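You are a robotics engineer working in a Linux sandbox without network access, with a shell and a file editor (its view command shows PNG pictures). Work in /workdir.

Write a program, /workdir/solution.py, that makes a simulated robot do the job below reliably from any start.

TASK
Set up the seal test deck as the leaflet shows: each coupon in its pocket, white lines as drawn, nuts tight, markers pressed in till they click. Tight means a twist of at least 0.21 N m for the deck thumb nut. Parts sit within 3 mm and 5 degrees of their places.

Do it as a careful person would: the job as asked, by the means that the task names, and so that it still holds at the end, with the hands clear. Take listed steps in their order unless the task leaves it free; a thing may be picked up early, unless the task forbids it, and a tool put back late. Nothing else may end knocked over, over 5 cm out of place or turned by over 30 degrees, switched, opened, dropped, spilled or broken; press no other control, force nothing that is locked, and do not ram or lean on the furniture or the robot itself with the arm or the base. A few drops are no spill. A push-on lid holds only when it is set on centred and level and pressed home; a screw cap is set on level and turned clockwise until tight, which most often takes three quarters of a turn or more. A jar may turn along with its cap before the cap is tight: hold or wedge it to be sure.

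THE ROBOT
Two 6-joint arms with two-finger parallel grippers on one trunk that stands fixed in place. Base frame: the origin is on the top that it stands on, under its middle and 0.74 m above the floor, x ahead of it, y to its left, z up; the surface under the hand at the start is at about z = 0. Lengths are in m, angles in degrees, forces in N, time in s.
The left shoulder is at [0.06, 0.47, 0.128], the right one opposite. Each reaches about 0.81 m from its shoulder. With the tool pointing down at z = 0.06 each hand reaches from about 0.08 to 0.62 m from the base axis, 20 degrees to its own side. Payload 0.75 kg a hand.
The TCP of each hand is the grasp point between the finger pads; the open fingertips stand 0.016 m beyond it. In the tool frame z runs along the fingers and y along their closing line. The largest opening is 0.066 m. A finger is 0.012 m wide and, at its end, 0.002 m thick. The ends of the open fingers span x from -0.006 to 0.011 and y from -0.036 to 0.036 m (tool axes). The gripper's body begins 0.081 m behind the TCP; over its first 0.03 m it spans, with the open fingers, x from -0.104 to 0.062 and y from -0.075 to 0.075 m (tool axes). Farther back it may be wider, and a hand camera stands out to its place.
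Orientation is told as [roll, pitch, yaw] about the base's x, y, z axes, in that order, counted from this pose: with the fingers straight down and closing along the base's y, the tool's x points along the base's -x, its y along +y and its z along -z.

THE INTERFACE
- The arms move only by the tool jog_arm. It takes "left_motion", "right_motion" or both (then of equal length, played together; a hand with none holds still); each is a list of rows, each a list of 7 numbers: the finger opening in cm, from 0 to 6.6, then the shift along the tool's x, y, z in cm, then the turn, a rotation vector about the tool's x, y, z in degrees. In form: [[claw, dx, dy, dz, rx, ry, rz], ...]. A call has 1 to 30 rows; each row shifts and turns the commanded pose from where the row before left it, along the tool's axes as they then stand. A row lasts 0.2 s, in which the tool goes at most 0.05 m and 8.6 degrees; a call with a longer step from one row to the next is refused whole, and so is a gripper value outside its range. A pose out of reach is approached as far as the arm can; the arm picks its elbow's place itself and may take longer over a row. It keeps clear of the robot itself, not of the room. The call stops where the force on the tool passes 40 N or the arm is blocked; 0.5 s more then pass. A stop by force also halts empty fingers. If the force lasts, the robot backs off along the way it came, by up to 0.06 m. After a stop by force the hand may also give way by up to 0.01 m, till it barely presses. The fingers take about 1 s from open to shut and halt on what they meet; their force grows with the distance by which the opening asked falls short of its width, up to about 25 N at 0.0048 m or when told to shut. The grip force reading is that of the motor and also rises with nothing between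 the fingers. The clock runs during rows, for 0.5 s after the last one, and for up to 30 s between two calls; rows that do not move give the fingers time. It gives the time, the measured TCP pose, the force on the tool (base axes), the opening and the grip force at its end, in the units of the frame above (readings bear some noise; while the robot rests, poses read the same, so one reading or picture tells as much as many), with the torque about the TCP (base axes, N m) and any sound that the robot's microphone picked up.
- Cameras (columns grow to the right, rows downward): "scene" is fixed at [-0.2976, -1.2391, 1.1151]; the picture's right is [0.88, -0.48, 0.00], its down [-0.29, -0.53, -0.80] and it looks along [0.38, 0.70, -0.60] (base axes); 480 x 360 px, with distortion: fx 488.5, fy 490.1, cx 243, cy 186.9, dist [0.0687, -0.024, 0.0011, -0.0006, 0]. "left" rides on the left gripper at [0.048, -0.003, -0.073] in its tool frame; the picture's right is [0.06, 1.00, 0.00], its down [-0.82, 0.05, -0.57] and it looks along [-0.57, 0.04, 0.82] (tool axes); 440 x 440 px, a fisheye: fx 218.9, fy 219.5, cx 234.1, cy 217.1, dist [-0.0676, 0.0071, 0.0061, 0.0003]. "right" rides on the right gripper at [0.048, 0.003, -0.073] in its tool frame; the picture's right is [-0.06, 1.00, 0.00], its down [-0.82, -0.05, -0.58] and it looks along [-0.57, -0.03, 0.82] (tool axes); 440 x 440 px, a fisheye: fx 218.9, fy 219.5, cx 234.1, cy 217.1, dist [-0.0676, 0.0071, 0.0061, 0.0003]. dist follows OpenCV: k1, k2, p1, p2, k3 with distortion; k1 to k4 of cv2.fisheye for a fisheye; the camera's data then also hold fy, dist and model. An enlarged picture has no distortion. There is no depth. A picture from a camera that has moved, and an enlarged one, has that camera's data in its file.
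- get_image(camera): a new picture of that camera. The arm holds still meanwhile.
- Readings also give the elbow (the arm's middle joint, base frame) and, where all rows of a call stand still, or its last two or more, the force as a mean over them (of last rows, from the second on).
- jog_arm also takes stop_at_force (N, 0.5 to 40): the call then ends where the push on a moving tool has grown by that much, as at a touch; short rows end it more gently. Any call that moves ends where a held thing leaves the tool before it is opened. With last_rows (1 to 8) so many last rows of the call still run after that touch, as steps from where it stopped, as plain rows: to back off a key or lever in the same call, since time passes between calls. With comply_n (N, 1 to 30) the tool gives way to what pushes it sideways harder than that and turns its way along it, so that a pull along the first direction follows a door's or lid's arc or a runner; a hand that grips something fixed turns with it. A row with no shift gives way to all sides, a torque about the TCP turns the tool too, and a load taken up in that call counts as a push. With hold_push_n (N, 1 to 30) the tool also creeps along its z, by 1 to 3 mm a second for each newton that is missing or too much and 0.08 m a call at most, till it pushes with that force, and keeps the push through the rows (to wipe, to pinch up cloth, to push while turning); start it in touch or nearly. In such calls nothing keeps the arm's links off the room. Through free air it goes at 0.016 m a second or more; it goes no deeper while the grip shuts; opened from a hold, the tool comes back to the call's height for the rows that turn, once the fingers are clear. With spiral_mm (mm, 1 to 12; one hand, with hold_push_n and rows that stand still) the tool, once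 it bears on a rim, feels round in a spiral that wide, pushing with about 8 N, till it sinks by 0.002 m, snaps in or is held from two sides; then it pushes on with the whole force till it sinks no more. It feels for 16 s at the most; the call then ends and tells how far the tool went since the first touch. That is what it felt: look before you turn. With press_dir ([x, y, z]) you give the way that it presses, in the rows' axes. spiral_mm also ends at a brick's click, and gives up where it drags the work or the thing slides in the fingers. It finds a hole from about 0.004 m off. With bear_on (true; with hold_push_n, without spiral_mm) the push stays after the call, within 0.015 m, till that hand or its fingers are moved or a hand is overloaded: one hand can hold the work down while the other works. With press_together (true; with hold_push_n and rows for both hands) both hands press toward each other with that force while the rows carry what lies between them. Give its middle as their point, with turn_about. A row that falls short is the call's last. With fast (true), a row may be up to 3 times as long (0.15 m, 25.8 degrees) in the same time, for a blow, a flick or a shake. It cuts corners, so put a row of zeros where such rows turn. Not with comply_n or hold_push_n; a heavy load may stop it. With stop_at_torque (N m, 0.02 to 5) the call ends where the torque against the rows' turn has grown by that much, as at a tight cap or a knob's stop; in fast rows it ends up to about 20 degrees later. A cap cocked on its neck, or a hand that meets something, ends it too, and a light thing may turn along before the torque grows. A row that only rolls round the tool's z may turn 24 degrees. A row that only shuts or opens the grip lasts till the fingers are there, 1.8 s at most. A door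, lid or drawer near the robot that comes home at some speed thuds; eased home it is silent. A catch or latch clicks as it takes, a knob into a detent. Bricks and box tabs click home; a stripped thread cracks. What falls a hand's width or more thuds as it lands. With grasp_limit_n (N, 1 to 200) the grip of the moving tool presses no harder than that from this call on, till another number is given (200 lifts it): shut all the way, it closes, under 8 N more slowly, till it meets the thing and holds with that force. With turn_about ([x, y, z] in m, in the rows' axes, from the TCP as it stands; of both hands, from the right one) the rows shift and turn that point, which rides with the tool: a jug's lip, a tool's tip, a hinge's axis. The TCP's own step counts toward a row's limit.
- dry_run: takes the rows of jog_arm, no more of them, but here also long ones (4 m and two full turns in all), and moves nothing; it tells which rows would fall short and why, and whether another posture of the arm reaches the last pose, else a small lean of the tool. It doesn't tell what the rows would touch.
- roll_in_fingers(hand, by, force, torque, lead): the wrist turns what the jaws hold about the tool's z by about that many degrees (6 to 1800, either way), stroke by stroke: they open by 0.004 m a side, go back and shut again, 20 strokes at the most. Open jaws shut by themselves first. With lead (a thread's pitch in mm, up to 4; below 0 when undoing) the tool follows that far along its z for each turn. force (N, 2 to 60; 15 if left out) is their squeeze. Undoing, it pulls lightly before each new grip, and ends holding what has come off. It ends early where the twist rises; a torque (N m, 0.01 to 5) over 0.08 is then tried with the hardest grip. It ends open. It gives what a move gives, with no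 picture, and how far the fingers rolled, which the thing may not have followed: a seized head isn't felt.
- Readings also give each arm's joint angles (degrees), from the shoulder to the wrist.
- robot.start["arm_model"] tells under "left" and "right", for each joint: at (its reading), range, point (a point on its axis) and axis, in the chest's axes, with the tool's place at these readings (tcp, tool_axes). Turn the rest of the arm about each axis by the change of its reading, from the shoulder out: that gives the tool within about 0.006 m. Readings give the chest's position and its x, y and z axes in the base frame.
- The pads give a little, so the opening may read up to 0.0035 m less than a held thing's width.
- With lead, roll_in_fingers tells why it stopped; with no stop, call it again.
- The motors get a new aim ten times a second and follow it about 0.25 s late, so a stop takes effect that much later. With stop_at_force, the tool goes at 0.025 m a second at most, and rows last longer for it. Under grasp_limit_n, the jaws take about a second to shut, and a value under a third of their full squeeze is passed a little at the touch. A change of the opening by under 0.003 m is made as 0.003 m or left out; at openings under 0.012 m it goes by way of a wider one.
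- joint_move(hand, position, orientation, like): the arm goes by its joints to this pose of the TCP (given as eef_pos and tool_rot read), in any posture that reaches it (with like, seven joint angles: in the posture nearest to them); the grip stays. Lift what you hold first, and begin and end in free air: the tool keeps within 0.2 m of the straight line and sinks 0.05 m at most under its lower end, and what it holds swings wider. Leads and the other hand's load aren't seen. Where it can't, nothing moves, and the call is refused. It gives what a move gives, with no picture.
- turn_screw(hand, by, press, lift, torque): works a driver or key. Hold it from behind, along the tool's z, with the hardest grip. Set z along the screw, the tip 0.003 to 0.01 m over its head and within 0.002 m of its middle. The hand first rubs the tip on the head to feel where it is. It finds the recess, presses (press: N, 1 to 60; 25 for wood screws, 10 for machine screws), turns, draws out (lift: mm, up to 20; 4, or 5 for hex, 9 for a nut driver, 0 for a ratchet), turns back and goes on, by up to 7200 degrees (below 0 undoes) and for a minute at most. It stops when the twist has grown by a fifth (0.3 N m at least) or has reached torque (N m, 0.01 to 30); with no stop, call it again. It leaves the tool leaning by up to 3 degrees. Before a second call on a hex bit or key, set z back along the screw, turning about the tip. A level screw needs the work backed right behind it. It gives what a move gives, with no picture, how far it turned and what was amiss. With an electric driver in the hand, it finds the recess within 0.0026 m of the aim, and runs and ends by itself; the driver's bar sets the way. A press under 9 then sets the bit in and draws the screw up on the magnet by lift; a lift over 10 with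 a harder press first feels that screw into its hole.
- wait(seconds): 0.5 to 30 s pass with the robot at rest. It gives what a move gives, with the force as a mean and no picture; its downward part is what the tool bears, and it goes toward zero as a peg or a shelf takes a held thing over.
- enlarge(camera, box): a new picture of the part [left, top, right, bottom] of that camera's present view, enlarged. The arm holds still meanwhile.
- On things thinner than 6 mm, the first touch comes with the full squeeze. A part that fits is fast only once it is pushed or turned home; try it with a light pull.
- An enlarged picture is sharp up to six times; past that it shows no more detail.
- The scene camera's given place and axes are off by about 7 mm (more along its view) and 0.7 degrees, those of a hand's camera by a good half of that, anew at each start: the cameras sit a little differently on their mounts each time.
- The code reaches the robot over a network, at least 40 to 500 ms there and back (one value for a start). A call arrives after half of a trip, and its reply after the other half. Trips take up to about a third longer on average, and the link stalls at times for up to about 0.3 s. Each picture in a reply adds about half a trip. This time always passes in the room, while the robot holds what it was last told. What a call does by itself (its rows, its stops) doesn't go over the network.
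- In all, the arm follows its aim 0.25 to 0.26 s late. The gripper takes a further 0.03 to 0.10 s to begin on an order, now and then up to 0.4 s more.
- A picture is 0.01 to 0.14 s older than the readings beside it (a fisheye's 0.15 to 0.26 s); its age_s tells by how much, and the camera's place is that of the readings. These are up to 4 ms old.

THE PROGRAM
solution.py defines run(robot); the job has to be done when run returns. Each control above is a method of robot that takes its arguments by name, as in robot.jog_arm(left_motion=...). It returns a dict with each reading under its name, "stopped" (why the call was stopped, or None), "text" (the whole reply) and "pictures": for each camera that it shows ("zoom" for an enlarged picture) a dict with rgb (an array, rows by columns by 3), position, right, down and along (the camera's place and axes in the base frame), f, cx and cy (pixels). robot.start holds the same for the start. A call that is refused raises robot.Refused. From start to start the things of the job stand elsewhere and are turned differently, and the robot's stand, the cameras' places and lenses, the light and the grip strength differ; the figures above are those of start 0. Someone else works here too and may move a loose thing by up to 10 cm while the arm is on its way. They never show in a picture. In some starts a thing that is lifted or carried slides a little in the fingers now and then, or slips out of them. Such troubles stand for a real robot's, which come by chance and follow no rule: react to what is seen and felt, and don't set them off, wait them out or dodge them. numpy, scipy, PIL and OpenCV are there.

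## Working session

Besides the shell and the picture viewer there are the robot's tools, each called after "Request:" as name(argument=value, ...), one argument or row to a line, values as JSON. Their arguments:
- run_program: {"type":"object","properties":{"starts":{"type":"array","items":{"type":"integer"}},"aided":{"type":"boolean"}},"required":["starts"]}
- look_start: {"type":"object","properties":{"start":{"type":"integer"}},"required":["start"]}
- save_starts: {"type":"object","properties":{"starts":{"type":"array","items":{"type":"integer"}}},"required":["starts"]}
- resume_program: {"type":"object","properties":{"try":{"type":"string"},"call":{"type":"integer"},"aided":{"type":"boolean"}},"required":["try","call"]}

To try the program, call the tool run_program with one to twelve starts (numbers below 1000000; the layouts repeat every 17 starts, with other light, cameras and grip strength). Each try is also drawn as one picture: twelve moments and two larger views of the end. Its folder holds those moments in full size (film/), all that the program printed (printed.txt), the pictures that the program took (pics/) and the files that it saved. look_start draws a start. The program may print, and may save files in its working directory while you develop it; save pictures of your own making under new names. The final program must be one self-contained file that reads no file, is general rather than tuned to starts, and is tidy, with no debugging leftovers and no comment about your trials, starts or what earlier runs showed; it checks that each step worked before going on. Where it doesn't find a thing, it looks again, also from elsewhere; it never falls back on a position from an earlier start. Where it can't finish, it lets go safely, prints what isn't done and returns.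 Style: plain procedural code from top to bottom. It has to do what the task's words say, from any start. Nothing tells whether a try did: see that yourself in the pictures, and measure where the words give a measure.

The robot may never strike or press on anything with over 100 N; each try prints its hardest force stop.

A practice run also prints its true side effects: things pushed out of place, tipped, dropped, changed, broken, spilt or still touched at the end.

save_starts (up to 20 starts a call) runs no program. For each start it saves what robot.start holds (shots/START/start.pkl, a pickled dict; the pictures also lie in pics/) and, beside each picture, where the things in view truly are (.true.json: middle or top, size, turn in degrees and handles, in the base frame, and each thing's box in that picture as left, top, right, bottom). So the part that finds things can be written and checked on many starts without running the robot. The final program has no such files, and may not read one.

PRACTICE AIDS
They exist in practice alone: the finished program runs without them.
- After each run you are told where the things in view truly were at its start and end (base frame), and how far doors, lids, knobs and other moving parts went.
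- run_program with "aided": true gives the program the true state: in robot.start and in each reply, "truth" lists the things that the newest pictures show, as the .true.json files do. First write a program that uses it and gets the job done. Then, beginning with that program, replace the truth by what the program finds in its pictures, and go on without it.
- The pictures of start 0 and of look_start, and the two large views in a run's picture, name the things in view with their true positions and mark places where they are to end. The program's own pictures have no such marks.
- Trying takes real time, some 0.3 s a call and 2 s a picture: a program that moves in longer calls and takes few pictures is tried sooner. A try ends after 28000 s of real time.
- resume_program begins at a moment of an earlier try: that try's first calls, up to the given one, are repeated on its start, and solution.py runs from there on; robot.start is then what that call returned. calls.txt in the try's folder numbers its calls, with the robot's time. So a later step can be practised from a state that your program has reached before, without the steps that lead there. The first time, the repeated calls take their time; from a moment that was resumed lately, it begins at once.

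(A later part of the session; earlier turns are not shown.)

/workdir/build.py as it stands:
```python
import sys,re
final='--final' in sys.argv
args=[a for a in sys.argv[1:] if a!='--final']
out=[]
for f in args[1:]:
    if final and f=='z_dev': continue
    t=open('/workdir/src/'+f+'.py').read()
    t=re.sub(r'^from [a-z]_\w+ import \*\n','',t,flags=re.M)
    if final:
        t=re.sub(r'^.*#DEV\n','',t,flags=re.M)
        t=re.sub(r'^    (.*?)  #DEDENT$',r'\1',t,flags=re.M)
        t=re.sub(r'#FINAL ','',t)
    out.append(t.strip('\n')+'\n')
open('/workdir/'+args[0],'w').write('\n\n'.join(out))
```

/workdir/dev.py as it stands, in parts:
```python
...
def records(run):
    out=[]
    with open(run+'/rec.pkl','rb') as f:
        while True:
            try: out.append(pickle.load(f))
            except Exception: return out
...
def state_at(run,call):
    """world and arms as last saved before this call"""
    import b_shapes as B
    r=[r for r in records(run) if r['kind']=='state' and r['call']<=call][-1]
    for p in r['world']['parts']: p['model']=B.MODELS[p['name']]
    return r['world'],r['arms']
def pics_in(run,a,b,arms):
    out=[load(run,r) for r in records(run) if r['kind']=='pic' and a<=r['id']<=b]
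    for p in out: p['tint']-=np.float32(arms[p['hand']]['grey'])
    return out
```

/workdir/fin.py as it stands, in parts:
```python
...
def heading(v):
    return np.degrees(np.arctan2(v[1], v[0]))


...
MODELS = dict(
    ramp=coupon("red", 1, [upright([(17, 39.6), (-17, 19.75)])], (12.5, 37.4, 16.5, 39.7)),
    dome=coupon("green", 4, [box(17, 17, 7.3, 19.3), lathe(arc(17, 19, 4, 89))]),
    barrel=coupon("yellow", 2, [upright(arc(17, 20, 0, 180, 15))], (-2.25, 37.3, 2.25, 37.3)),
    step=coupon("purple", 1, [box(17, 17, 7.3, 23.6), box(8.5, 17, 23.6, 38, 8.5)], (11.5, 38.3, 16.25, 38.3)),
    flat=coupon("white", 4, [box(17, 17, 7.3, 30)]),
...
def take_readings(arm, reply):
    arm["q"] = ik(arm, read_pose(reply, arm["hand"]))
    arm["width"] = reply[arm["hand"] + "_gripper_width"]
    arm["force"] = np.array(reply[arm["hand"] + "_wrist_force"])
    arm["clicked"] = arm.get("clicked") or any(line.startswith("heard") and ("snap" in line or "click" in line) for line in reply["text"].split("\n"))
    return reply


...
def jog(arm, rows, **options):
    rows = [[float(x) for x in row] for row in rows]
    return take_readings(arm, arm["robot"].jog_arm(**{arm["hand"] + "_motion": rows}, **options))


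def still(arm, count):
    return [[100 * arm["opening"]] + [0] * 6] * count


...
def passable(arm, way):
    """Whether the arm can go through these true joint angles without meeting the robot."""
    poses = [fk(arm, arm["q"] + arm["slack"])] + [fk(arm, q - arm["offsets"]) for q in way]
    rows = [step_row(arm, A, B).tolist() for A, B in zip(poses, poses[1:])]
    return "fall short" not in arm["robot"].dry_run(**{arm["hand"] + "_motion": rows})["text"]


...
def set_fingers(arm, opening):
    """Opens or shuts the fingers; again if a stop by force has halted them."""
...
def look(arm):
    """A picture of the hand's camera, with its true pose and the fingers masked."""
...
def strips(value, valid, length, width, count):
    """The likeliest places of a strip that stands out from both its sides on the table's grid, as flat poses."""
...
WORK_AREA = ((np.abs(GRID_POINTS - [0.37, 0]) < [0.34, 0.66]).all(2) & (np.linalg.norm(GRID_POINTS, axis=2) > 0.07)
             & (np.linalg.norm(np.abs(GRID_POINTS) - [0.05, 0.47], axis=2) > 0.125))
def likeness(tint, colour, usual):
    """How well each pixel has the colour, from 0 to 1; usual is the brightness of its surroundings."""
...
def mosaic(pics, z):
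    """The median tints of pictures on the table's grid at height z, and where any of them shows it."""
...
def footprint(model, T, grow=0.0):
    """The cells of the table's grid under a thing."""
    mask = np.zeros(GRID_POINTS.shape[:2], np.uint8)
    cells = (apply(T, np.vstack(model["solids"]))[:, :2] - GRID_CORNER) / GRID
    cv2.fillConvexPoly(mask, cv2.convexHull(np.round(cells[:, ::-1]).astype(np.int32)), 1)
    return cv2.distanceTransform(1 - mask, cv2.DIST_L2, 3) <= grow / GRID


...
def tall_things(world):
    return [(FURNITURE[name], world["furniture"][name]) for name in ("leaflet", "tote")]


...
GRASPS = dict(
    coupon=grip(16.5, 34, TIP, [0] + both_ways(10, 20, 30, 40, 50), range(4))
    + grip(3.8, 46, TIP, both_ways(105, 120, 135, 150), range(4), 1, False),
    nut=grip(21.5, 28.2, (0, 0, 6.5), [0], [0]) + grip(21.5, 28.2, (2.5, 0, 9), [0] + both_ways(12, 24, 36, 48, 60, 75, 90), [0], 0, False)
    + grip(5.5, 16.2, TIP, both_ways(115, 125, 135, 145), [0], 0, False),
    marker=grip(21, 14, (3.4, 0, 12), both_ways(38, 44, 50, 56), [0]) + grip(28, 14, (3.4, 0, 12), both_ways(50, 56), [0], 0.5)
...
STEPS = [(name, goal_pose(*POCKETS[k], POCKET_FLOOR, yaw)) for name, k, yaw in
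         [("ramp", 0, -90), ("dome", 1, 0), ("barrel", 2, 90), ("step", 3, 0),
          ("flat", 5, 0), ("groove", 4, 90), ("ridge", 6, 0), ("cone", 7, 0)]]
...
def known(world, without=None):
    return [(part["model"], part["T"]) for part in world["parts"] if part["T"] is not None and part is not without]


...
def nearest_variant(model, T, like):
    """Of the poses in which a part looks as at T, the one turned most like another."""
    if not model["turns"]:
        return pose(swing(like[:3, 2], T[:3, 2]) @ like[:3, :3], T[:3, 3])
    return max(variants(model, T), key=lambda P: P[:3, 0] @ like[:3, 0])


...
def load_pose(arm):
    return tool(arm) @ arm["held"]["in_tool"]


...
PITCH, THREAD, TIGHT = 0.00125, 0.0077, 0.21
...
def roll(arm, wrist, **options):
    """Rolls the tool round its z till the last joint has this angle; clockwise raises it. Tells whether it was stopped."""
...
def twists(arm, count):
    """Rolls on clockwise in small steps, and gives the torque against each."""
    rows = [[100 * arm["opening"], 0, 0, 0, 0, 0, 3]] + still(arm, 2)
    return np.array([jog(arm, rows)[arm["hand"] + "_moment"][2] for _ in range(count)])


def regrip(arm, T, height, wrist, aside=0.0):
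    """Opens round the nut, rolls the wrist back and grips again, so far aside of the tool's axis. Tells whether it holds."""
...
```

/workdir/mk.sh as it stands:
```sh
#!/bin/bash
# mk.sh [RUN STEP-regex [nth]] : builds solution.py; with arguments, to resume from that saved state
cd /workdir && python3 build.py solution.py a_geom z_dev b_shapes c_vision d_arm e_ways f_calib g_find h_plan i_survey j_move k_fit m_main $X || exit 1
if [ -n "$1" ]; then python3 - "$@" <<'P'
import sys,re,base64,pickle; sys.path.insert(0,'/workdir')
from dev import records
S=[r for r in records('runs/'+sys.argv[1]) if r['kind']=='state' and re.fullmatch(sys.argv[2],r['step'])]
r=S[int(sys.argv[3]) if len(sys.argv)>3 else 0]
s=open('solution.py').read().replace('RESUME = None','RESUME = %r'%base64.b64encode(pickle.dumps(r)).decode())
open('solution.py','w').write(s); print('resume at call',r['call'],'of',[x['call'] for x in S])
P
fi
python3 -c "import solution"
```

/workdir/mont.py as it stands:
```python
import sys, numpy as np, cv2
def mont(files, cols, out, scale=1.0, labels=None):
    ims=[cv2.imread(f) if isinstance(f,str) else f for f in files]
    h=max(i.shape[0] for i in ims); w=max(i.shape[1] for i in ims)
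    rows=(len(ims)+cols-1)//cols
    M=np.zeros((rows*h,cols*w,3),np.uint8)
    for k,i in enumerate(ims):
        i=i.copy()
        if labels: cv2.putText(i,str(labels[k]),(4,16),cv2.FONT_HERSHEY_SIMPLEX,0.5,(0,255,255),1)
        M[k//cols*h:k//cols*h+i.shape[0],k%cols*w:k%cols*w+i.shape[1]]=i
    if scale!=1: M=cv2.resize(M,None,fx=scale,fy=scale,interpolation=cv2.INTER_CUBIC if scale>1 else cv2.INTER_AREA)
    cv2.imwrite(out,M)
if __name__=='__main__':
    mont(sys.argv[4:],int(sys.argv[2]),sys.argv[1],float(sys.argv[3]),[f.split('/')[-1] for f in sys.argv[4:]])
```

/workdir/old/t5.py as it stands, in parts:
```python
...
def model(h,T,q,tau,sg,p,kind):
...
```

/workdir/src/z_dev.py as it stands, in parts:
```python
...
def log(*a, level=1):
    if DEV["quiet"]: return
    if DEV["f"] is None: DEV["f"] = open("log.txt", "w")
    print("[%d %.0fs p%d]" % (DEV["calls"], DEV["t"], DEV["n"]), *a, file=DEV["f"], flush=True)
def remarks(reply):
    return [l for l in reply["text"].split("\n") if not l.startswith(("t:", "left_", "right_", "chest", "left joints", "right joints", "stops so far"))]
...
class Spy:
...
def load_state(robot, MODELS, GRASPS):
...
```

View /workdir/runs/021_start40/film.png

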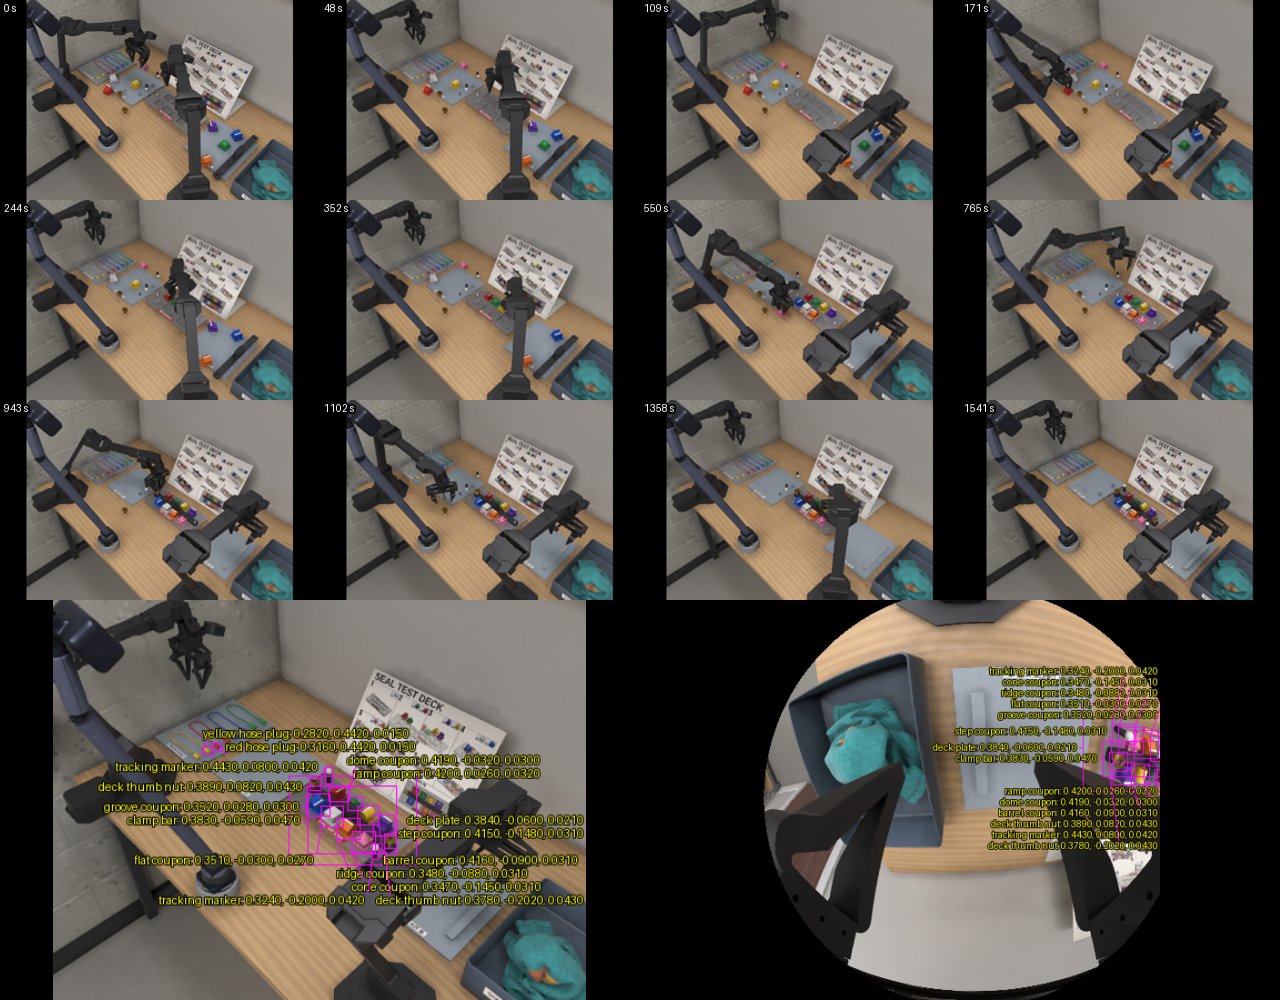

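```bash
cd /workdir && for r in 021_start39 021_start41; do W=170 ./lg $r 0 9999 twist | sed 's/, / /g'; done; echo; W=220 ./lg 021_start40 320 415 | grep -v settle; python3 - <<'P'
from dev import *
for r in ['021_start38','021_start39','021_start40','021_start41']:
    R=records('runs/'+r)
    print(r,{h:round(np.percentile([x['reply'][h+'_gripper_force'] for x in R if x['kind']=='call' and x['name']=='jog_arm' and 0.022<x['reply'][h+'_gripper_width']<0.03],90),1) for h in ('left','right')})
    for x in R:
        if x['kind']=='call' and x['name']=='dry_run' and 'fall short' in x['reply']['text']: print('  ',x['call'],x['reply']['text'][:330].replace('\n',' '))
P
```

```text
[424 732s p101] twist 0.046 [0.2 0.09 0.13 0.08 0.13 0.18 0.19 0.17 0.19 0.23 0.09 0.17] 0.0277
[441 752s p101] twist 0.046 [0.28 0.27 0.2 0.2 0.17 0.1 0.19 0.2 0.23 0.23 0.21 0.1] 0.0277
[456 770s p101] twist 0.046 [0.25 0.23 0.23 0.21 0.14 0.07 0.1 0.2 0.29 0.25 0.23 0.16] 0.028
[471 788s p101] twist 0.046 [0.27 0.36 0.32 0.31 0.2 0.15 0.08 0.07 0.15 0.26 0.16 0.2] 0.028
[588 975s p113] twist 0.02 [0.24 0.26 0.27 0.22 0.16 0.14 0.14 0.04 0.15 0.24 0.26 0.22] 0.0277
[605 995s p113] twist 0.02 [0.2 0.29 0.27 0.25 0.22 0.13 0.15 0.12 0.15 0.22 0.31 0.24] 0.0277
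[620 1013s p113] twist 0.02 [0.16 0.24 0.32 0.26 0.22 0.19 0.22 0.12 0.13 0.2 0.24 0.26] 0.0277
[406 660s p101] twist 0.032 [0.13 0.17 0.09 0.15 0.21 0.19 0.29 0.24 0.3 0.26 0.24 0.22] 0.0281
[422 680s p101] twist 0.032 [0.22 0.22 0.2 0.18 0.22 0.18 0.19 0.31 0.27 0.31 0.32 0.39] 0.0281
[439 700s p101] twist 0.032 [0.19 0.25 0.28 0.17 0.18 0.13 0.17 0.19 0.3 0.33 0.29 0.24] 0.0281
[576 930s p113] twist 0.036 [0.23 0.19 0.12 0.2 0.27 0.29 0.28 0.25 0.26 0.17 0.16 0.16] 0.0278
[591 948s p113] twist 0.036 [0.18 0.21 0.17 0.16 0.23 0.33 0.31 0.29 0.23 0.2 0.17 0.11] 0.0281
[609 969s p113] twist 0.036 [0.25 0.26 0.18 0.15 0.18 0.27 0.33 0.28 0.25 0.24 0.19 0.15] 0.0281

[361 718s p110] find bar [([417.0, -457.0, 11.0], 5, (0.39)), ([423.0, -456.0, 13.0], 5, (0.37))]
[407 821s p132] find bar [([369.0, -456.0, 14.0], 2, (0.85)), ([370.0, -458.0, 15.0], 16, (0.66))]
[407 821s p132] === bar right final 0.6 lean 2 grasp 28
[412 826s p135] inspect bar 0.87 ([1.6, 0.1, 2.4], 'turned 1.6 tilt 0.5')
[414 831s p135] at grasp [-0.9 -0. -0.4] [ 0.7 -0.6 0.6] 0.04
[415 833s p135] shut 0.0136
021_start38 {'left': np.float64(33.4), 'right': np.float64(33.5)}
   71 left hand would fall short: row 2, 3, 4 (row 2: joint 6 at its end (1 is at the shoulder); short by 0.064 m and 32.0 degrees; another posture of the arm reaches the last pose)
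021_start39 {'left': np.float64(25.2), 'right': np.float64(25.5)}
   250 right hand would fall short: row 2, 3, 4 (row 2: joint 6 at its end (1 is at the shoulder); short by 0.219 m and 116.0 degrees; another posture of the arm reaches the last pose)
   627 left hand would fall short: row 2, 3, 4 (row 2: joint 6 at its end (1 is at the shoulder); short by 0.076 m and 44.0 degrees; another posture of the arm reaches the last pose)
   628 left hand would fall short: row 2, 3, 4 (row 2: joint 6 at its end (1 is at the shoulder); short by 0.076 m and 43.0 degrees; another posture of the arm reaches the last pose)
   629 left hand would fall short: row 2, 3, 4 (row 2: joint 6 at its end (1 is at the shoulder); short by 0.075 m and 43.0 degrees; another posture of the arm reaches the last pose)
021_start40 {'left': np.float64(33.3), 'right': np.float64(33.4)}
021_start41 {'left': np.float64(24.3), 'right': np.float64(24.4)}
```

```bash
cd /workdir && cat src/x_try.py; grep -l "truth" runs/0*/solution.py | tail -5; python3 - <<'P'
from dev import *
for r in ['015_start36','016_start36','017_start36']:
    R=records('runs/'+r); c=[x for x in R if x['kind']=='call' and x['reply'].get('truth')]
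    print(r,len(c))
    if c: print([t for t in c[-1]['reply']['truth'] if 'nut' in t['name']])
P
W=200 ./lg 021_start40 745 760
```

```text
def truth(arm, names=("tracking marker", "deck plate")):
    r = arm["robot"].get_image(camera=arm["hand"])
    return [t for t in r.get("truth", []) if t["name"] in names and t["centre"][2] > 0.02]


def run(robot):
    robot = Spy(robot)
    world, arms = load_state(robot, MODELS, GRASPS)
    arm, other = arms["left"], arms["right"]
    for a in arms.values():
        take_readings(a, robot.start)
    hole = apply(world["deck"], np.r_[MARKER_HOLES[0], 18] * MM)
    log(truth(arm), np.round(load_pose(arm), 4).tolist(), hole)
    spot = hole + box(8, 8, 0, 12) * MM
    def both(a):
        wide = look(a)
        z = enlarge(a, wide, spot)
        seen("held marker", load_pose(arm), [z], 0)
        seen("deck", world["deck"], [z], 0)
        return wide
    both(arm)
    T = pose(tool_axes(heading(hole - [0.25, -0.0, 0]), 20), [0.27, 0.03, 0.13])
    travel(other, T, obstacles(world))
    wide = both(other)
    z = enlarge(other, wide, hole + box(12, 12, 0, 60) * MM)
    seen("held marker", load_pose(arm), [z], 0)
    seen("deck", world["deck"], [z], 0)
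    r = press(arm, 25, 10)
    log(truth(arm), arm["force"])
    both(arm)
    both(other)
runs/020_start36/solution.py
runs/021_start38/solution.py
runs/021_start39/solution.py
runs/021_start40/solution.py
runs/021_start41/solution.py
015_start36 91
[{'name': 'deck thumb nut', 'centre': [0.207, 0.157, 0.014], 'size': [0.029, 0.029, 0.027], 'yaw': -123.0, 'tilt': 0, 'foot_top_z': [0.0, 0.027]}, {'name': 'deck thumb nut', 'centre': [0.395, 0.129, 0.044], 'size': [0.029, 0.029, 0.027], 'yaw': -175.0, 'tilt': 0, 'foot_top_z': [0.03, 0.057]}]
016_start36 131
[{'name': 'deck thumb nut', 'centre': [0.207, 0.157, 0.014], 'size': [0.029, 0.029, 0.027], 'yaw': -123.0, 'tilt': 0, 'foot_top_z': [0.0, 0.027]}, {'name': 'deck thumb nut', 'centre': [0.383, 0.129, 0.043], 'size': [0.029, 0.029, 0.027], 'yaw': 172.0, 'tilt': 0, 'foot_top_z': [0.03, 0.057]}]
017_start36 292
[{'name': 'deck thumb nut', 'centre': [0.386, 0.128, 0.043], 'size': [0.029, 0.029, 0.027], 'yaw': -158.0, 'tilt': 0, 'foot_top_z': [0.03, 0.057]}, {'name': 'deck thumb nut', 'centre': [0.364, -0.155, 0.043], 'size': [0.029, 0.029, 0.027], 'yaw': 73.0, 'tilt': 0, 'foot_top_z': [0.03, 0.057]}]
[745 1406s p163] deck 0.62 [-1.7 0.2 -0. ] [ 0.2 0.1 -0.2]
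[745 1406s p163] hold 0.65 [-0.4 0.1 -2.6] [ 0.1 0.6 -0.2] w 0.0126 [(0.61), (0.61), (0.61), (0.61), (0.61), (0.61), (0.61)]
[749 1414s p163] at over [-0.5 -0.6 9. ] [ 0.2 -0.1 -0.2] [ 0.5 -0.4 -1. ] 0.0126
[750 1416s p163] at down [ 1.2 -0.6 4.4] [-0.4 0. 0.3] [-2.4 0.4 4.6] 0.0126
[751 1418s p163] at press 12 [ 1.1 -1.3 4. ] [-1.1 -0.1 0.2] [-7.3 6.3 12.7] 0.0126
[752 1419s p163] at press 16 [ 1. -1.7 3.5] [-1.5 0. 0.1] [-10.1 10.3 16.4] 0.0126
[753 1421s p163] at press 20 [ 1.2 -3.1 3.3] [-1.9 -0. 0.2] [-8.7 6.9 15.9] 0.0126
[754 1423s p163] > jog_arm ['heard: snap']
[754 1423s p163] at press 24 [ 1.6 -3.1 -1. ] [-2.2 -0.3 -0.3] [-15.4 17. 23.5] 0.0126
[755 1424s p163] > jog_arm ['stopped in row 1 (left hand): the force on the tool passed its limit at 40 N (the readings are from after the stop); the commanded pose is now the measured one']
[760 1430s p165] inspect marker 1.05 ([-1.5, 1.2, 0.2], 'turned 0.5 tilt 1.6')
[760 1430s p165] deck 0.68 [-1.7 0.2 1.1] [ 0.3 -0.2 0.1]
[760 1430s p165] seated? marker [ 0.9 -0.5 -1.1] along 0.9 across 1.2 turn 1.9
[760 1430s p165] === marker left relay 9.1 lean 7 grasp 16
```

```bash
cd /workdir && cat > src/x_try.py <<'P'
def nut_yaw(arm, T):
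    r = arm["robot"].wait(seconds=0.5)
    return [t["yaw"] for t in r.get("truth", []) if "nut" in t["name"] and np.linalg.norm(np.array(t["centre"][:2]) - T[:2, 3]) < 0.02], [t["yaw"] for t in r.get("truth", []) if "deck plate" in t["name"]]


def run(robot):
    robot = Spy(robot)
    world, arms = load_state(robot, MODELS, GRASPS)
    for a in arms.values():
        take_readings(a, robot.start)
    arm = [a for a in arms.values() if a["held"] is not None][0]
    T = nearest_variant(MODELS["nut"], world["deck"] @ STEPS[9 + (arm["hand"] == "right")][1], load_pose(arm))
    T[:2, 3] = load_pose(arm)[:2, 3]
    look(arm)
    height = THREAD
    for _ in range(12):
        first = arm["q"][5]
        stiff = roll(arm, 140, stop_at_torque=0.1)
        height = max(0, height - PITCH * (arm["q"][5] - first) / 360)
        if stiff:
            break
        regrip(arm, T, height, -140)
    log("X stiff", nut_yaw(arm, T))
    set_fingers(arm, 0.042)
    roll(arm, -40)
    log("X friction", twists(arm, 7).tolist())
    for k in range(4):
        regrip(arm, T, height, -20, 0.002)
        log("X slow", twists(arm, 12).tolist(), nut_yaw(arm, T))
    regrip(arm, T, height, -20, 0.0)
    for step in [1] * 9 + [-1] * 12 + [1] * 12:
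        jog(arm, [[0, 0, 0, 0, 0, 0, step]] + still(arm, 2))
        m = [jog(arm, still(arm, 3))[arm["hand"] + "_moment"][2] for _ in range(3)]
        log("X loop", step, round(arm["q"][5], 2), m)
    log("X after loop", nut_yaw(arm, T))
    for aside in (0.0, 0.002, 0.004):
        regrip(arm, T, height, -60, aside)
        roll(arm, 35)
        log("X roll", aside, nut_yaw(arm, T), arm["force"], arm["width"])
    for k in range(2):
        regrip(arm, T, height, -60, 0.0)
        try:
            jog(arm, [[0, 0, 0, 0, 0, 0, 48]] * 2, fast=True)
        except robot.Refused as e:
            log("X refused", e)
        log("X fast", nut_yaw(arm, T), arm["force"], arm["width"])
    regrip(arm, T, height, -20, 0.0)
    r = robot.roll_in_fingers(hand=arm["hand"], by=90, force=60, torque=0.3, lead=1.25)
    take_readings(arm, r)
    log("X rif", remarks(r), nut_yaw(arm, T))
P
X=x_try ./mk.sh 021_start41 "nut in"
```

```text
resume at call 340 of [340, 496]
```

Request:
resume_program(
  try="021_start41",
  call=340,
  aided=true,
)

```text
start 41: the program ran to its end; ended at 961 s after 320 calls; force stops 0; side effects: none; picture: runs/022_start41/film.png
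truly, at the start (base frame, m): deck plate middle [0.39, 0.038, 0.021], turned -90.0 degrees; ramp coupon middle [0.483, 0.423, 0.028], turned -23.0 degrees; dome coupon middle [0.38, -0.284, 0.026], turned -90.0 degrees; barrel coupon middle [0.36, 0.339, 0.027], turned -90.0 degrees; step coupon middle [0.196, -0.188, 0.019], turned -50.0 degrees; groove coupon middle [0.334, -0.213, 0.026], turned -47.0 degrees; flat coupon middle [0.466, 0.347, 0.023], turned 111.0 degrees; ridge coupon middle [0.457, -0.175, 0.027], turned -58.0 degrees; cone coupon middle [0.27, 0.185, 0.019], turned 3.0 degrees; clamp bar middle [0.4, -0.366, 0.043], turned 168.0 degrees; deck thumb nut middle [0.323, 0.235, 0.022], turned -94.0 degrees; tracking marker middle [0.433, 0.492, 0.008], turned 106.0 degrees; deck thumb nut middle [0.162, 0.223, 0.014], turned -158.0 degrees; tracking marker middle [0.405, 0.236, 0.015], turned -134.0 degrees; coupon board middle [0.37, 0.349, 0.011], turned -90.0 degrees; deck leaflet middle [0.615, 0.029, 0.133], turned -89.0 degrees
truly, at the end (base frame, m): deck plate middle [0.381, 0.048, 0.021], turned -87.0 degrees; ramp coupon middle [0.41, 0.137, 0.032], turned -87.0 degrees; dome coupon middle [0.414, 0.079, 0.03], turned -177.0 degrees; barrel coupon middle [0.417, 0.021, 0.031], turned -87.0 degrees; step coupon middle [0.42, -0.037, 0.031], turned 3.0 degrees; groove coupon middle [0.343, 0.133, 0.03], turned 93.0 degrees; flat coupon middle [0.346, 0.075, 0.027], turned -87.0 degrees; ridge coupon middle [0.349, 0.018, 0.031], turned 3.0 degrees; cone coupon middle [0.352, -0.041, 0.031], turned -177.0 degrees; clamp bar middle [0.381, 0.049, 0.047], turned 93.0 degrees; deck thumb nut middle [0.323, 0.235, 0.022], turned -94.0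 degrees; tracking marker middle [0.433, 0.492, 0.008], turned 106.0 degrees; deck thumb nut middle [0.373, 0.19, 0.043], turned 75.0 degrees; tracking marker middle [0.403, 0.239, 0.016], turned -149.0 degrees; coupon board middle [0.37, 0.349, 0.011], turned -90.0 degrees; teal t-shirt middle [0.353, -0.537, 0.036], its own corners (two of the hem, then the upper outer ends) [[0.357, -0.617, 0.005], [0.349, -0.544, 0.005], [0.451, -0.488, 0.005], [0.276, -0.592, 0.005]], the middle of its top edge [0.376, -0.453, 0.009], 20% lying open
```

```bash
cd /workdir && W=260 ./lg 022_start41 0 99999 "X " | sed 's/, / /g' | awk '/X loop/{printf "%s %s %s %s %s; ",$6,$7,$8,$9,$10; next}{print}'
```

```text
[404 654s p1] X stiff ([79.0] [-90.0])
[413 665s p1] X friction [0.08 0.04 0.02 0.02 0.02 0.02 0.06]
[431 686s p1] X slow [0.23 0.27 0.25 0.24 0.19 0.18 0.17 0.26 0.25 0.32 0.27 0.23] ([77.0] [-90.0])
[450 708s p1] X slow [0.2 0.27 0.26 0.26 0.25 0.18 0.06 0.16 0.25 0.33 0.31 0.29] ([75.0] [-90.0])
[467 728s p1] X slow [0.12 0.2 0.28 0.3 0.21 0.22 0.13 0.14 0.24 0.32 0.33 0.27] ([74.0] [-90.0])
[486 750s p1] X slow [0.12 0.17 0.28 0.26 0.25 0.23 0.2 0.15 0.26 0.31 0.34 0.3] ([73.0] [-90.0])
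1 -18.79 [0.09 0.04 0.05]; 1 -17.88 [0.08 0.09 0.02]; 1 -17.08 [0.09 0.05 0.06]; 1 -15.74 [0.09 0.01 0.05]; 1 -14.78 [0.06 0.04 0.05]; 1 -13.83 [0.11 0.1 0.1]; 1 -13.34 [0.14 0.16 0.11]; 1 -11.83 [0.12 0.11 0.11]; 1 -11.1 [0.21 0.16 0.17]; -1 -11.21 [-0.06 -0.04 -0.01]; -1 -12.15 [-0.11 -0.11 -0.05]; -1 -13.2 [-0.12 -0.06 -0.09]; -1 -14.16 [-0.12 -0.08 -0.07]; -1 -15.1 [-0.16 -0.13 -0.1]; -1 -16.04 [-0.12 -0.07 -0.09]; -1 -17.3 [-0.13 -0.11 -0.09]; -1 -18.18 [-0.15 -0.13 -0.06]; -1 -18.5 [-0.15 -0.15 -0.12]; -1 -20.08 [-0.14 -0.1 -0.1]; -1 -21.21 [-0.13 -0.06 -0.09]; -1 -22.26 [-0.11 -0.11 -0.07]; 1 -22.22 [-0.02 0.0 -0.02]; 1 -20.97 [0.11 0.08 0.08]; 1 -20.14 [0.13 0.13 0.1]; 1 -18.88 [0.12 0.12 0.1]; 1 -17.94 [0.13 0.11 0.11]; 1 -16.76 [0.11 0.12 0.08]; 1 -15.79 [0.15 0.12 0.13]; 1 -14.99 [0.15 0.2 0.14]; 1 -13.62 [0.18 0.17 0.13]; 1 -13.46 [0.19 0.18 0.19]; 1 -12.22 [0.21 0.2 0.14]; 1 -11.27 [0.25 0.18 0.2]; [624 913s p1] X after loop ([77.0] [-90.0])
[630 921s p1] X roll 0.0 ([76.0] [-90.0]) [-3.8 0.2 -0.3] 0.0278
[636 929s p1] X roll 0.002 ([73.0] [-89.0]) [ -2.2 -10. -0.6] 0.0003
[644 940s p1] X roll 0.004 ([73.0] [-88.0]) [ 0.4 -0.3 -1. ] 0.0
[647 945s p1] X refused row 1 steps farther than a row can; nothing moved
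[648 946s p1] X fast ([74.0] [-87.0]) [ 1.2 -0.7 0.1] 0.0
[651 950s p1] X refused row 1 steps farther than a row can; nothing moved
[652 951s p1] X fast ([74.0] [-87.0]) [0.2 0.1 1.3] 0.0
[658 960s p1] X rif ['fingers rolled: 0.0' 'strokes: 0' 'stopped: the jaws are shut and hold nothing'] ([75.0] [-87.0])
```

```bash
cd /workdir && cat > t6.py <<'P'
from dev import *
R=[x for x in records('runs/'+sys.argv[1]) if x['kind']=='call' and x['name']!='dry_run']
a,b=int(sys.argv[2]),int(sys.argv[3]); h=sys.argv[4] if len(sys.argv)>4 else 'left'
o=[]; last=None
for x in R:
    if not a<=x['call']<=b: continue
    r=x['reply']; n=[t for t in r.get('truth',[]) if 'nut' in t['name'] and t['centre'][2]>0.035]
    n=sorted(n,key=lambda t:np.linalg.norm(np.array(t['centre'])-r[h+'_eef_pos']))
    rows=np.array(x['args'].get(h+'_motion',[[0]*7])); key=(round(r[h+'_joint angles'][-1]),n[0]['yaw'] if n else None,r[h+'_gripper_width']>0.032)
    if key!=last: o.append('%s%d:%.2f/%s'%('o' if key[2] else '',key[0],r[h+'_moment'][2],'%d'%key[1] if n else '-'))
    last=key
print(' '.join(o))
P
python3 t6.py 022_start41 395 632; python3 t6.py 017_start36 380 460;  python3 t6.py 016_start36 380 520
```

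```text
o-140:0.07/-132 o139:-0.09/-132 o138:0.03/-132 138:0.04/-131 -26:-0.26/79 o-25:-0.03/79 o39:-0.06/79 o37:0.08/79 o34:0.04/79 o31:0.02/79 o28:0.02/79 o25:0.02/79 o22:0.02/79 o19:0.06/79 19:-0.04/79 17:0.23/79 14:0.27/79 11:0.25/79 8:0.24/79 5:0.19/78 2:0.18/78 -1:0.17/78 -4:0.26/78 -7:0.25/78 -10:0.32/78 -13:0.27/77 -16:0.23/77 o-17:0.05/77 o19:-0.06/77 o20:-0.03/77 o19:0.01/77 19:0.00/77 17:0.20/77 14:0.27/77 11:0.26/77 8:0.26/77 5:0.25/76 2:0.18/76 -1:0.06/76 -4:0.16/76 -7:0.25/76 -10:0.33/76 -13:0.31/76 -16:0.29/76 -16:0.23/75 o-17:0.06/75 o19:-0.02/75 o20:0.01/75 20:-0.04/75 17:0.12/75 14:0.20/75 11:0.28/75 8:0.30/75 5:0.21/75 2:0.22/75 -1:0.13/75 -4:0.14/75 -7:0.24/75 -10:0.32/75 -13:0.33/74 -16:0.27/74 o-16:0.04/74 o19:0.00/74 o20:0.03/74 20:0.00/74 17:0.12/74 14:0.17/74 12:0.28/74 8:0.26/74 6:0.25/74 3:0.23/74 -1:0.20/74 -4:0.15/74 -6:0.26/74 -9:0.31/73 -12:0.34/73 -16:0.30/73 o-17:0.02/73 o20:-0.01/73 20:0.01/73 19:0.21/73 18:0.15/73 17:0.12/73 16:0.13/73 15:0.06/73 14:0.15/73 13:0.15/73 12:0.13/73 11:0.23/73 12:-0.21/73 13:-0.22/73 13:-0.12/74 14:-0.24/74 15:-0.23/74 16:-0.23/75 17:-0.23/75 18:-0.21/76 20:-0.27/77 21:-0.21/77 21:-0.13/78 22:-0.27/78 21:0.14/78 20:0.15/78 19:0.16/78 18:0.17/78 17:0.22/78 16:0.18/78 15:0.25/78 14:0.24/77 13:0.18/77 12:0.31/77 11:0.26/77 o11:0.06/77 o60:-0.07/77 60:-0.05/77 -34:0.30/76 o-34:0.04/76 o59:-0.01/76
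o139:0.02/140 o140:-0.06/140 140:0.03/140 -139:0.08/-139 o-140:0.05/-139 o139:-0.01/-139 139:0.04/-138 -140:0.07/-57 o-140:0.07/-58 o139:-0.02/-58 139:-0.06/-58 -139:0.02/25 o-139:0.06/25 o139:-0.03/25 139:-0.09/25 -139:0.06/108 o-140:0.05/107 o139:-0.02/107 140:0.01/107 -139:0.06/-172 o-140:0.03/-172 o139:-0.03/-172 o140:0.01/-172 140:-0.07/-172 -139:0.10/-89 o-140:0.03/-90 o139:-0.04/-90 139:-0.05/-89 -139:0.07/-7 o-139:0.04/-7 o138:-0.07/-7 139:-0.03/-7 4:-0.24/-154 o5:-0.10/-154 o39:-0.05/-154 o37:0.02/-154 o35:0.04/-154 o32:0.05/-154 o28:0.04/-154 o25:0.05/-154 o22:0.03/-154 o19:0.03/-154 o20:-0.09/-154 20:-0.02/-154 17:0.17/-154 14:0.25/-154 12:0.33/-155 8:0.25/-155 5:0.26/-155 3:0.21/-155 -1:0.17/-155 -4:0.17/-155 -7:0.28/-155 -10:0.38/-155 -12:0.39/-155 -15:0.42/-156 o-16:0.02/-156 o19:-0.05/-156 19:-0.10/-156 17:0.14/-156 14:0.17/-156 12:0.32/-156 9:0.30/-156 5:0.26/-156 2:0.24/-156 -1:0.22/-156 -4:0.15/-156 -7:0.22/-156 -9:0.32/-156 -12:0.41/-157 -16:0.32/-157 o-16:0.04/-157
134:0.03/101 131:0.09/98 129:0.08/96 125:0.05/92 -120:0.06/-153 -123:0.08/-156 -126:0.10/-159 -129:0.12/-162 -132:0.12/-165 -135:0.13/-168 -137:0.18/-171 -141:0.20/-174 -144:0.19/-177 -146:0.26/-179 -149:0.27/180 -152:0.24/179 -155:0.23/179 -158:0.17/179 -162:0.17/179 -164:0.13/179 -167:0.22/179 o-168:0.04/179 o19:0.00/179 o22:-0.03/179 o25:-0.04/179 o28:-0.05/179 o26:-0.03/179 o23:0.03/179 o20:0.03/179 o16:0.06/179 16:-0.05/179 15:0.18/179 14:0.22/179 11:0.28/178 10:0.28/178 8:0.29/178 6:0.28/177 3:0.29/177 2:0.24/177 0:0.22/176 -3:0.20/176 -4:0.22/176 -7:0.16/176 o-7:0.01/176 o19:-0.02/176 o22:-0.06/176 o25:-0.05/176 o28:-0.04/176 o26:-0.01/176 o24:0.04/176 o20:0.08/176 o17:0.04/176 o16:0.00/176 o17:-0.02/176 17:-0.06/176 16:0.19/176 14:0.13/176 12:0.22/176 10:0.21/176 8:0.30/176 6:0.31/175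 4:0.33/175 2:0.30/175 0:0.25/175 -2:0.22/174 -4:0.23/174 -6:0.17/174 o-6:0.06/174 o19:-0.05/174 o22:-0.04/174 o25:-0.03/174 o28:-0.03/174 o26:0.09/174 o23:0.01/174 o20:0.03/174 o17:0.04/174 o16:0.03/174 16:0.03/174 15:0.13/174 13:0.07/174 11:0.16/174 9:0.20/174 7:0.26/174 5:0.27/174 3:0.23/174 2:0.30/174 -1:0.22/173 -3:0.21/173 -5:0.21/173 -7:0.13/173 o-7:0.01/173 o19:-0.04/173 o22:-0.10/173 o26:-0.03/173 o28:-0.02/173 o26:0.06/173 o23:0.06/173 o20:0.00/173 o17:0.06/173
```

```bash
cd /workdir && for r in 021_start38 021_start39 021_start40 021_start41; do W=130 ./lg $r 0 75 "find (bar|nut|marker|dome|flat)" | sed 's/, / /g; s/\.0 / /g' | cut -d' ' -f5-; echo; done; W=200 ./lg 021_start38 94 102 | grep -v settle; cat > t7.py <<'P'
from dev import *
from m_main import *
run='runs/021_start40'
world,arms=state_at(run,320)
pics=pics_in(run,89,110,arms)
view=mosaic(pics,0.02); model=MODELS['bar']
tint,shown=view
usual = cv2.medianBlur((tint[..., 2] * 50 + 160).clip(0, 255).astype(np.uint8), 41) / 50 - 3.2
like = (likeness(tint, model["colour"], usual) * shown * WORK_AREA).astype(np.float32)
for other, T in known(world) + tall_things(world): like[footprint(other, T, 0.004)] = 0
print([ (np.round(T[:3,3]*1000),heading(T[:3,0])) for T in strips(like, shown, 0.3, 0.03, 2)])
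im=np.hstack([((tint[...,2]+2)/3).clip(0,1)*shown,like])[::-1,::-1]
cv2.imwrite('v/a.png',(im*255).astype(np.uint8))
P
python3 t7.py
```

```text
dome [([375 -331 7.0] 2 (0.87)) ([465 499 37.0] 171 (0.23))]
barrel [([351 291 11.0] 1 (0.95)) ([253 498 38.0] 175 (0.2))]
flat [([235 282 10.0] 1 (0.88)) ([212 543 8.0] 11 (0.29))]
nut [([337 429 -2.0] 7 (0.99)) ([530 362 1.0] 0 (0.93))]
nut [([530 362 1.0] 0 (0.93)) ([712 223 8.0] 61 (0.36))]
bar [([365 -405 15.0] 1 (0.7)) ([365 -405 15.0] 1 (0.7))]
marker [([325 377 13.0] 86 (0.94)) ([415 379 14.0] 87 (0.93))]
marker [([415 379 14.0] 87 (0.93)) ([69 671 -1.0] 5 (0.38))]

dome [([361 -348 6.0] 3 (0.85)) ([480 493 28.0] 170 (0.26))]
barrel [([362 282 3.0] 2 (0.97)) ([101 304 38.0] 165 (0.05))]
flat [([261 423 3.0] 12 (0.84)) ([440 128 17.0] 11 (0.29))]
nut [([116 300 1.0] 5 (0.96)) ([205 276 1.0] 6 (0.92))]
nut [([205 276 1.0] 6 (0.92)) ([510 -445 -2.0] 9 (0.33))]
bar [([356 -424 14.0] 2 (0.76)) ([356 -424 14.0] 2 (0.76))]
marker [([199 189 3.0] 75 (0.8)) ([330 450 5.0] 82 (0.73))]
marker [([330 450 5.0] 82 (0.73)) ([175 673 5.0] 78 (0.36))]

dome [([380 -381 6.0] 2 (0.91)) ([471 449 35.0] 162 (0.29))]
barrel [([357 241 8.0] 1 (1.0)) ([276 454 31.0] 103 (0.14))]
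flat [([302 376 3.0] 14 (0.94)) ([119 642 27.0] 175 (0.28))]
nut [([241 236 7.0] 1 (0.95)) ([184 119 0.0] 3 (0.82))]
nut [([184 119 0.0] 3 (0.82)) ([474 -489 3.0] 9 (0.21))]
bar [([417 -457 10.0] 5 (0.38)) ([425 -455 21.0] 7 (0.33))]
marker [([412 203 13.0] 86 (0.92)) ([527 -476 9.0] 72 (0.56))]
marker [([545 253 2.0] 82 (0.92)) ([527 -476 9.0] 72 (0.56))]

dome [([377 -282 9.0] 1 (0.96)) ([472 546 8.0] 11 (0.21))]
barrel [([354 343 6.0] 1 (0.94)) ([259 546 43.0] 176 (0.16))]
flat [([461 351 6.0] 1 (0.87)) ([137 -652 29.0] 155 (0.32))]
nut [([321 236 8.0] 3 (0.92)) ([160 223 1.0] 2 (0.91))]
nut [([160 223 1.0] 2 (0.91)) ([428 -400 -1.0] 6 (0.32))]
bar [([396 -363 16.0] 2 (0.8)) ([396 -363 16.0] 2 (0.8))]
marker [([398 498 5.0] 89 (0.91)) ([381 257 15.0] 88 (0.88))]
marker [([381 257 15.0] 88 (0.88)) ([287 -364 16.0] 88 (0.42))]

[97 184s p42] inspect dome 0.54 ([57.7, 7.2, 0.1], 'turned 3.6 tilt 1.7')
[97 184s p42] === dome right final 2.1 lean 18 grasp 80
[101 186s p44] inspect dome 1.0 ([30.5, 3.9, 0.7], 'turned 2.3 tilt 0.5')
[101 186s p44] === dome right final 2.1 lean 20 grasp 80
[(array([ 424., -450.,    0.]), np.float64(0.0)), (array([574., 618.,   0.]), np.float64(0.0))]
```

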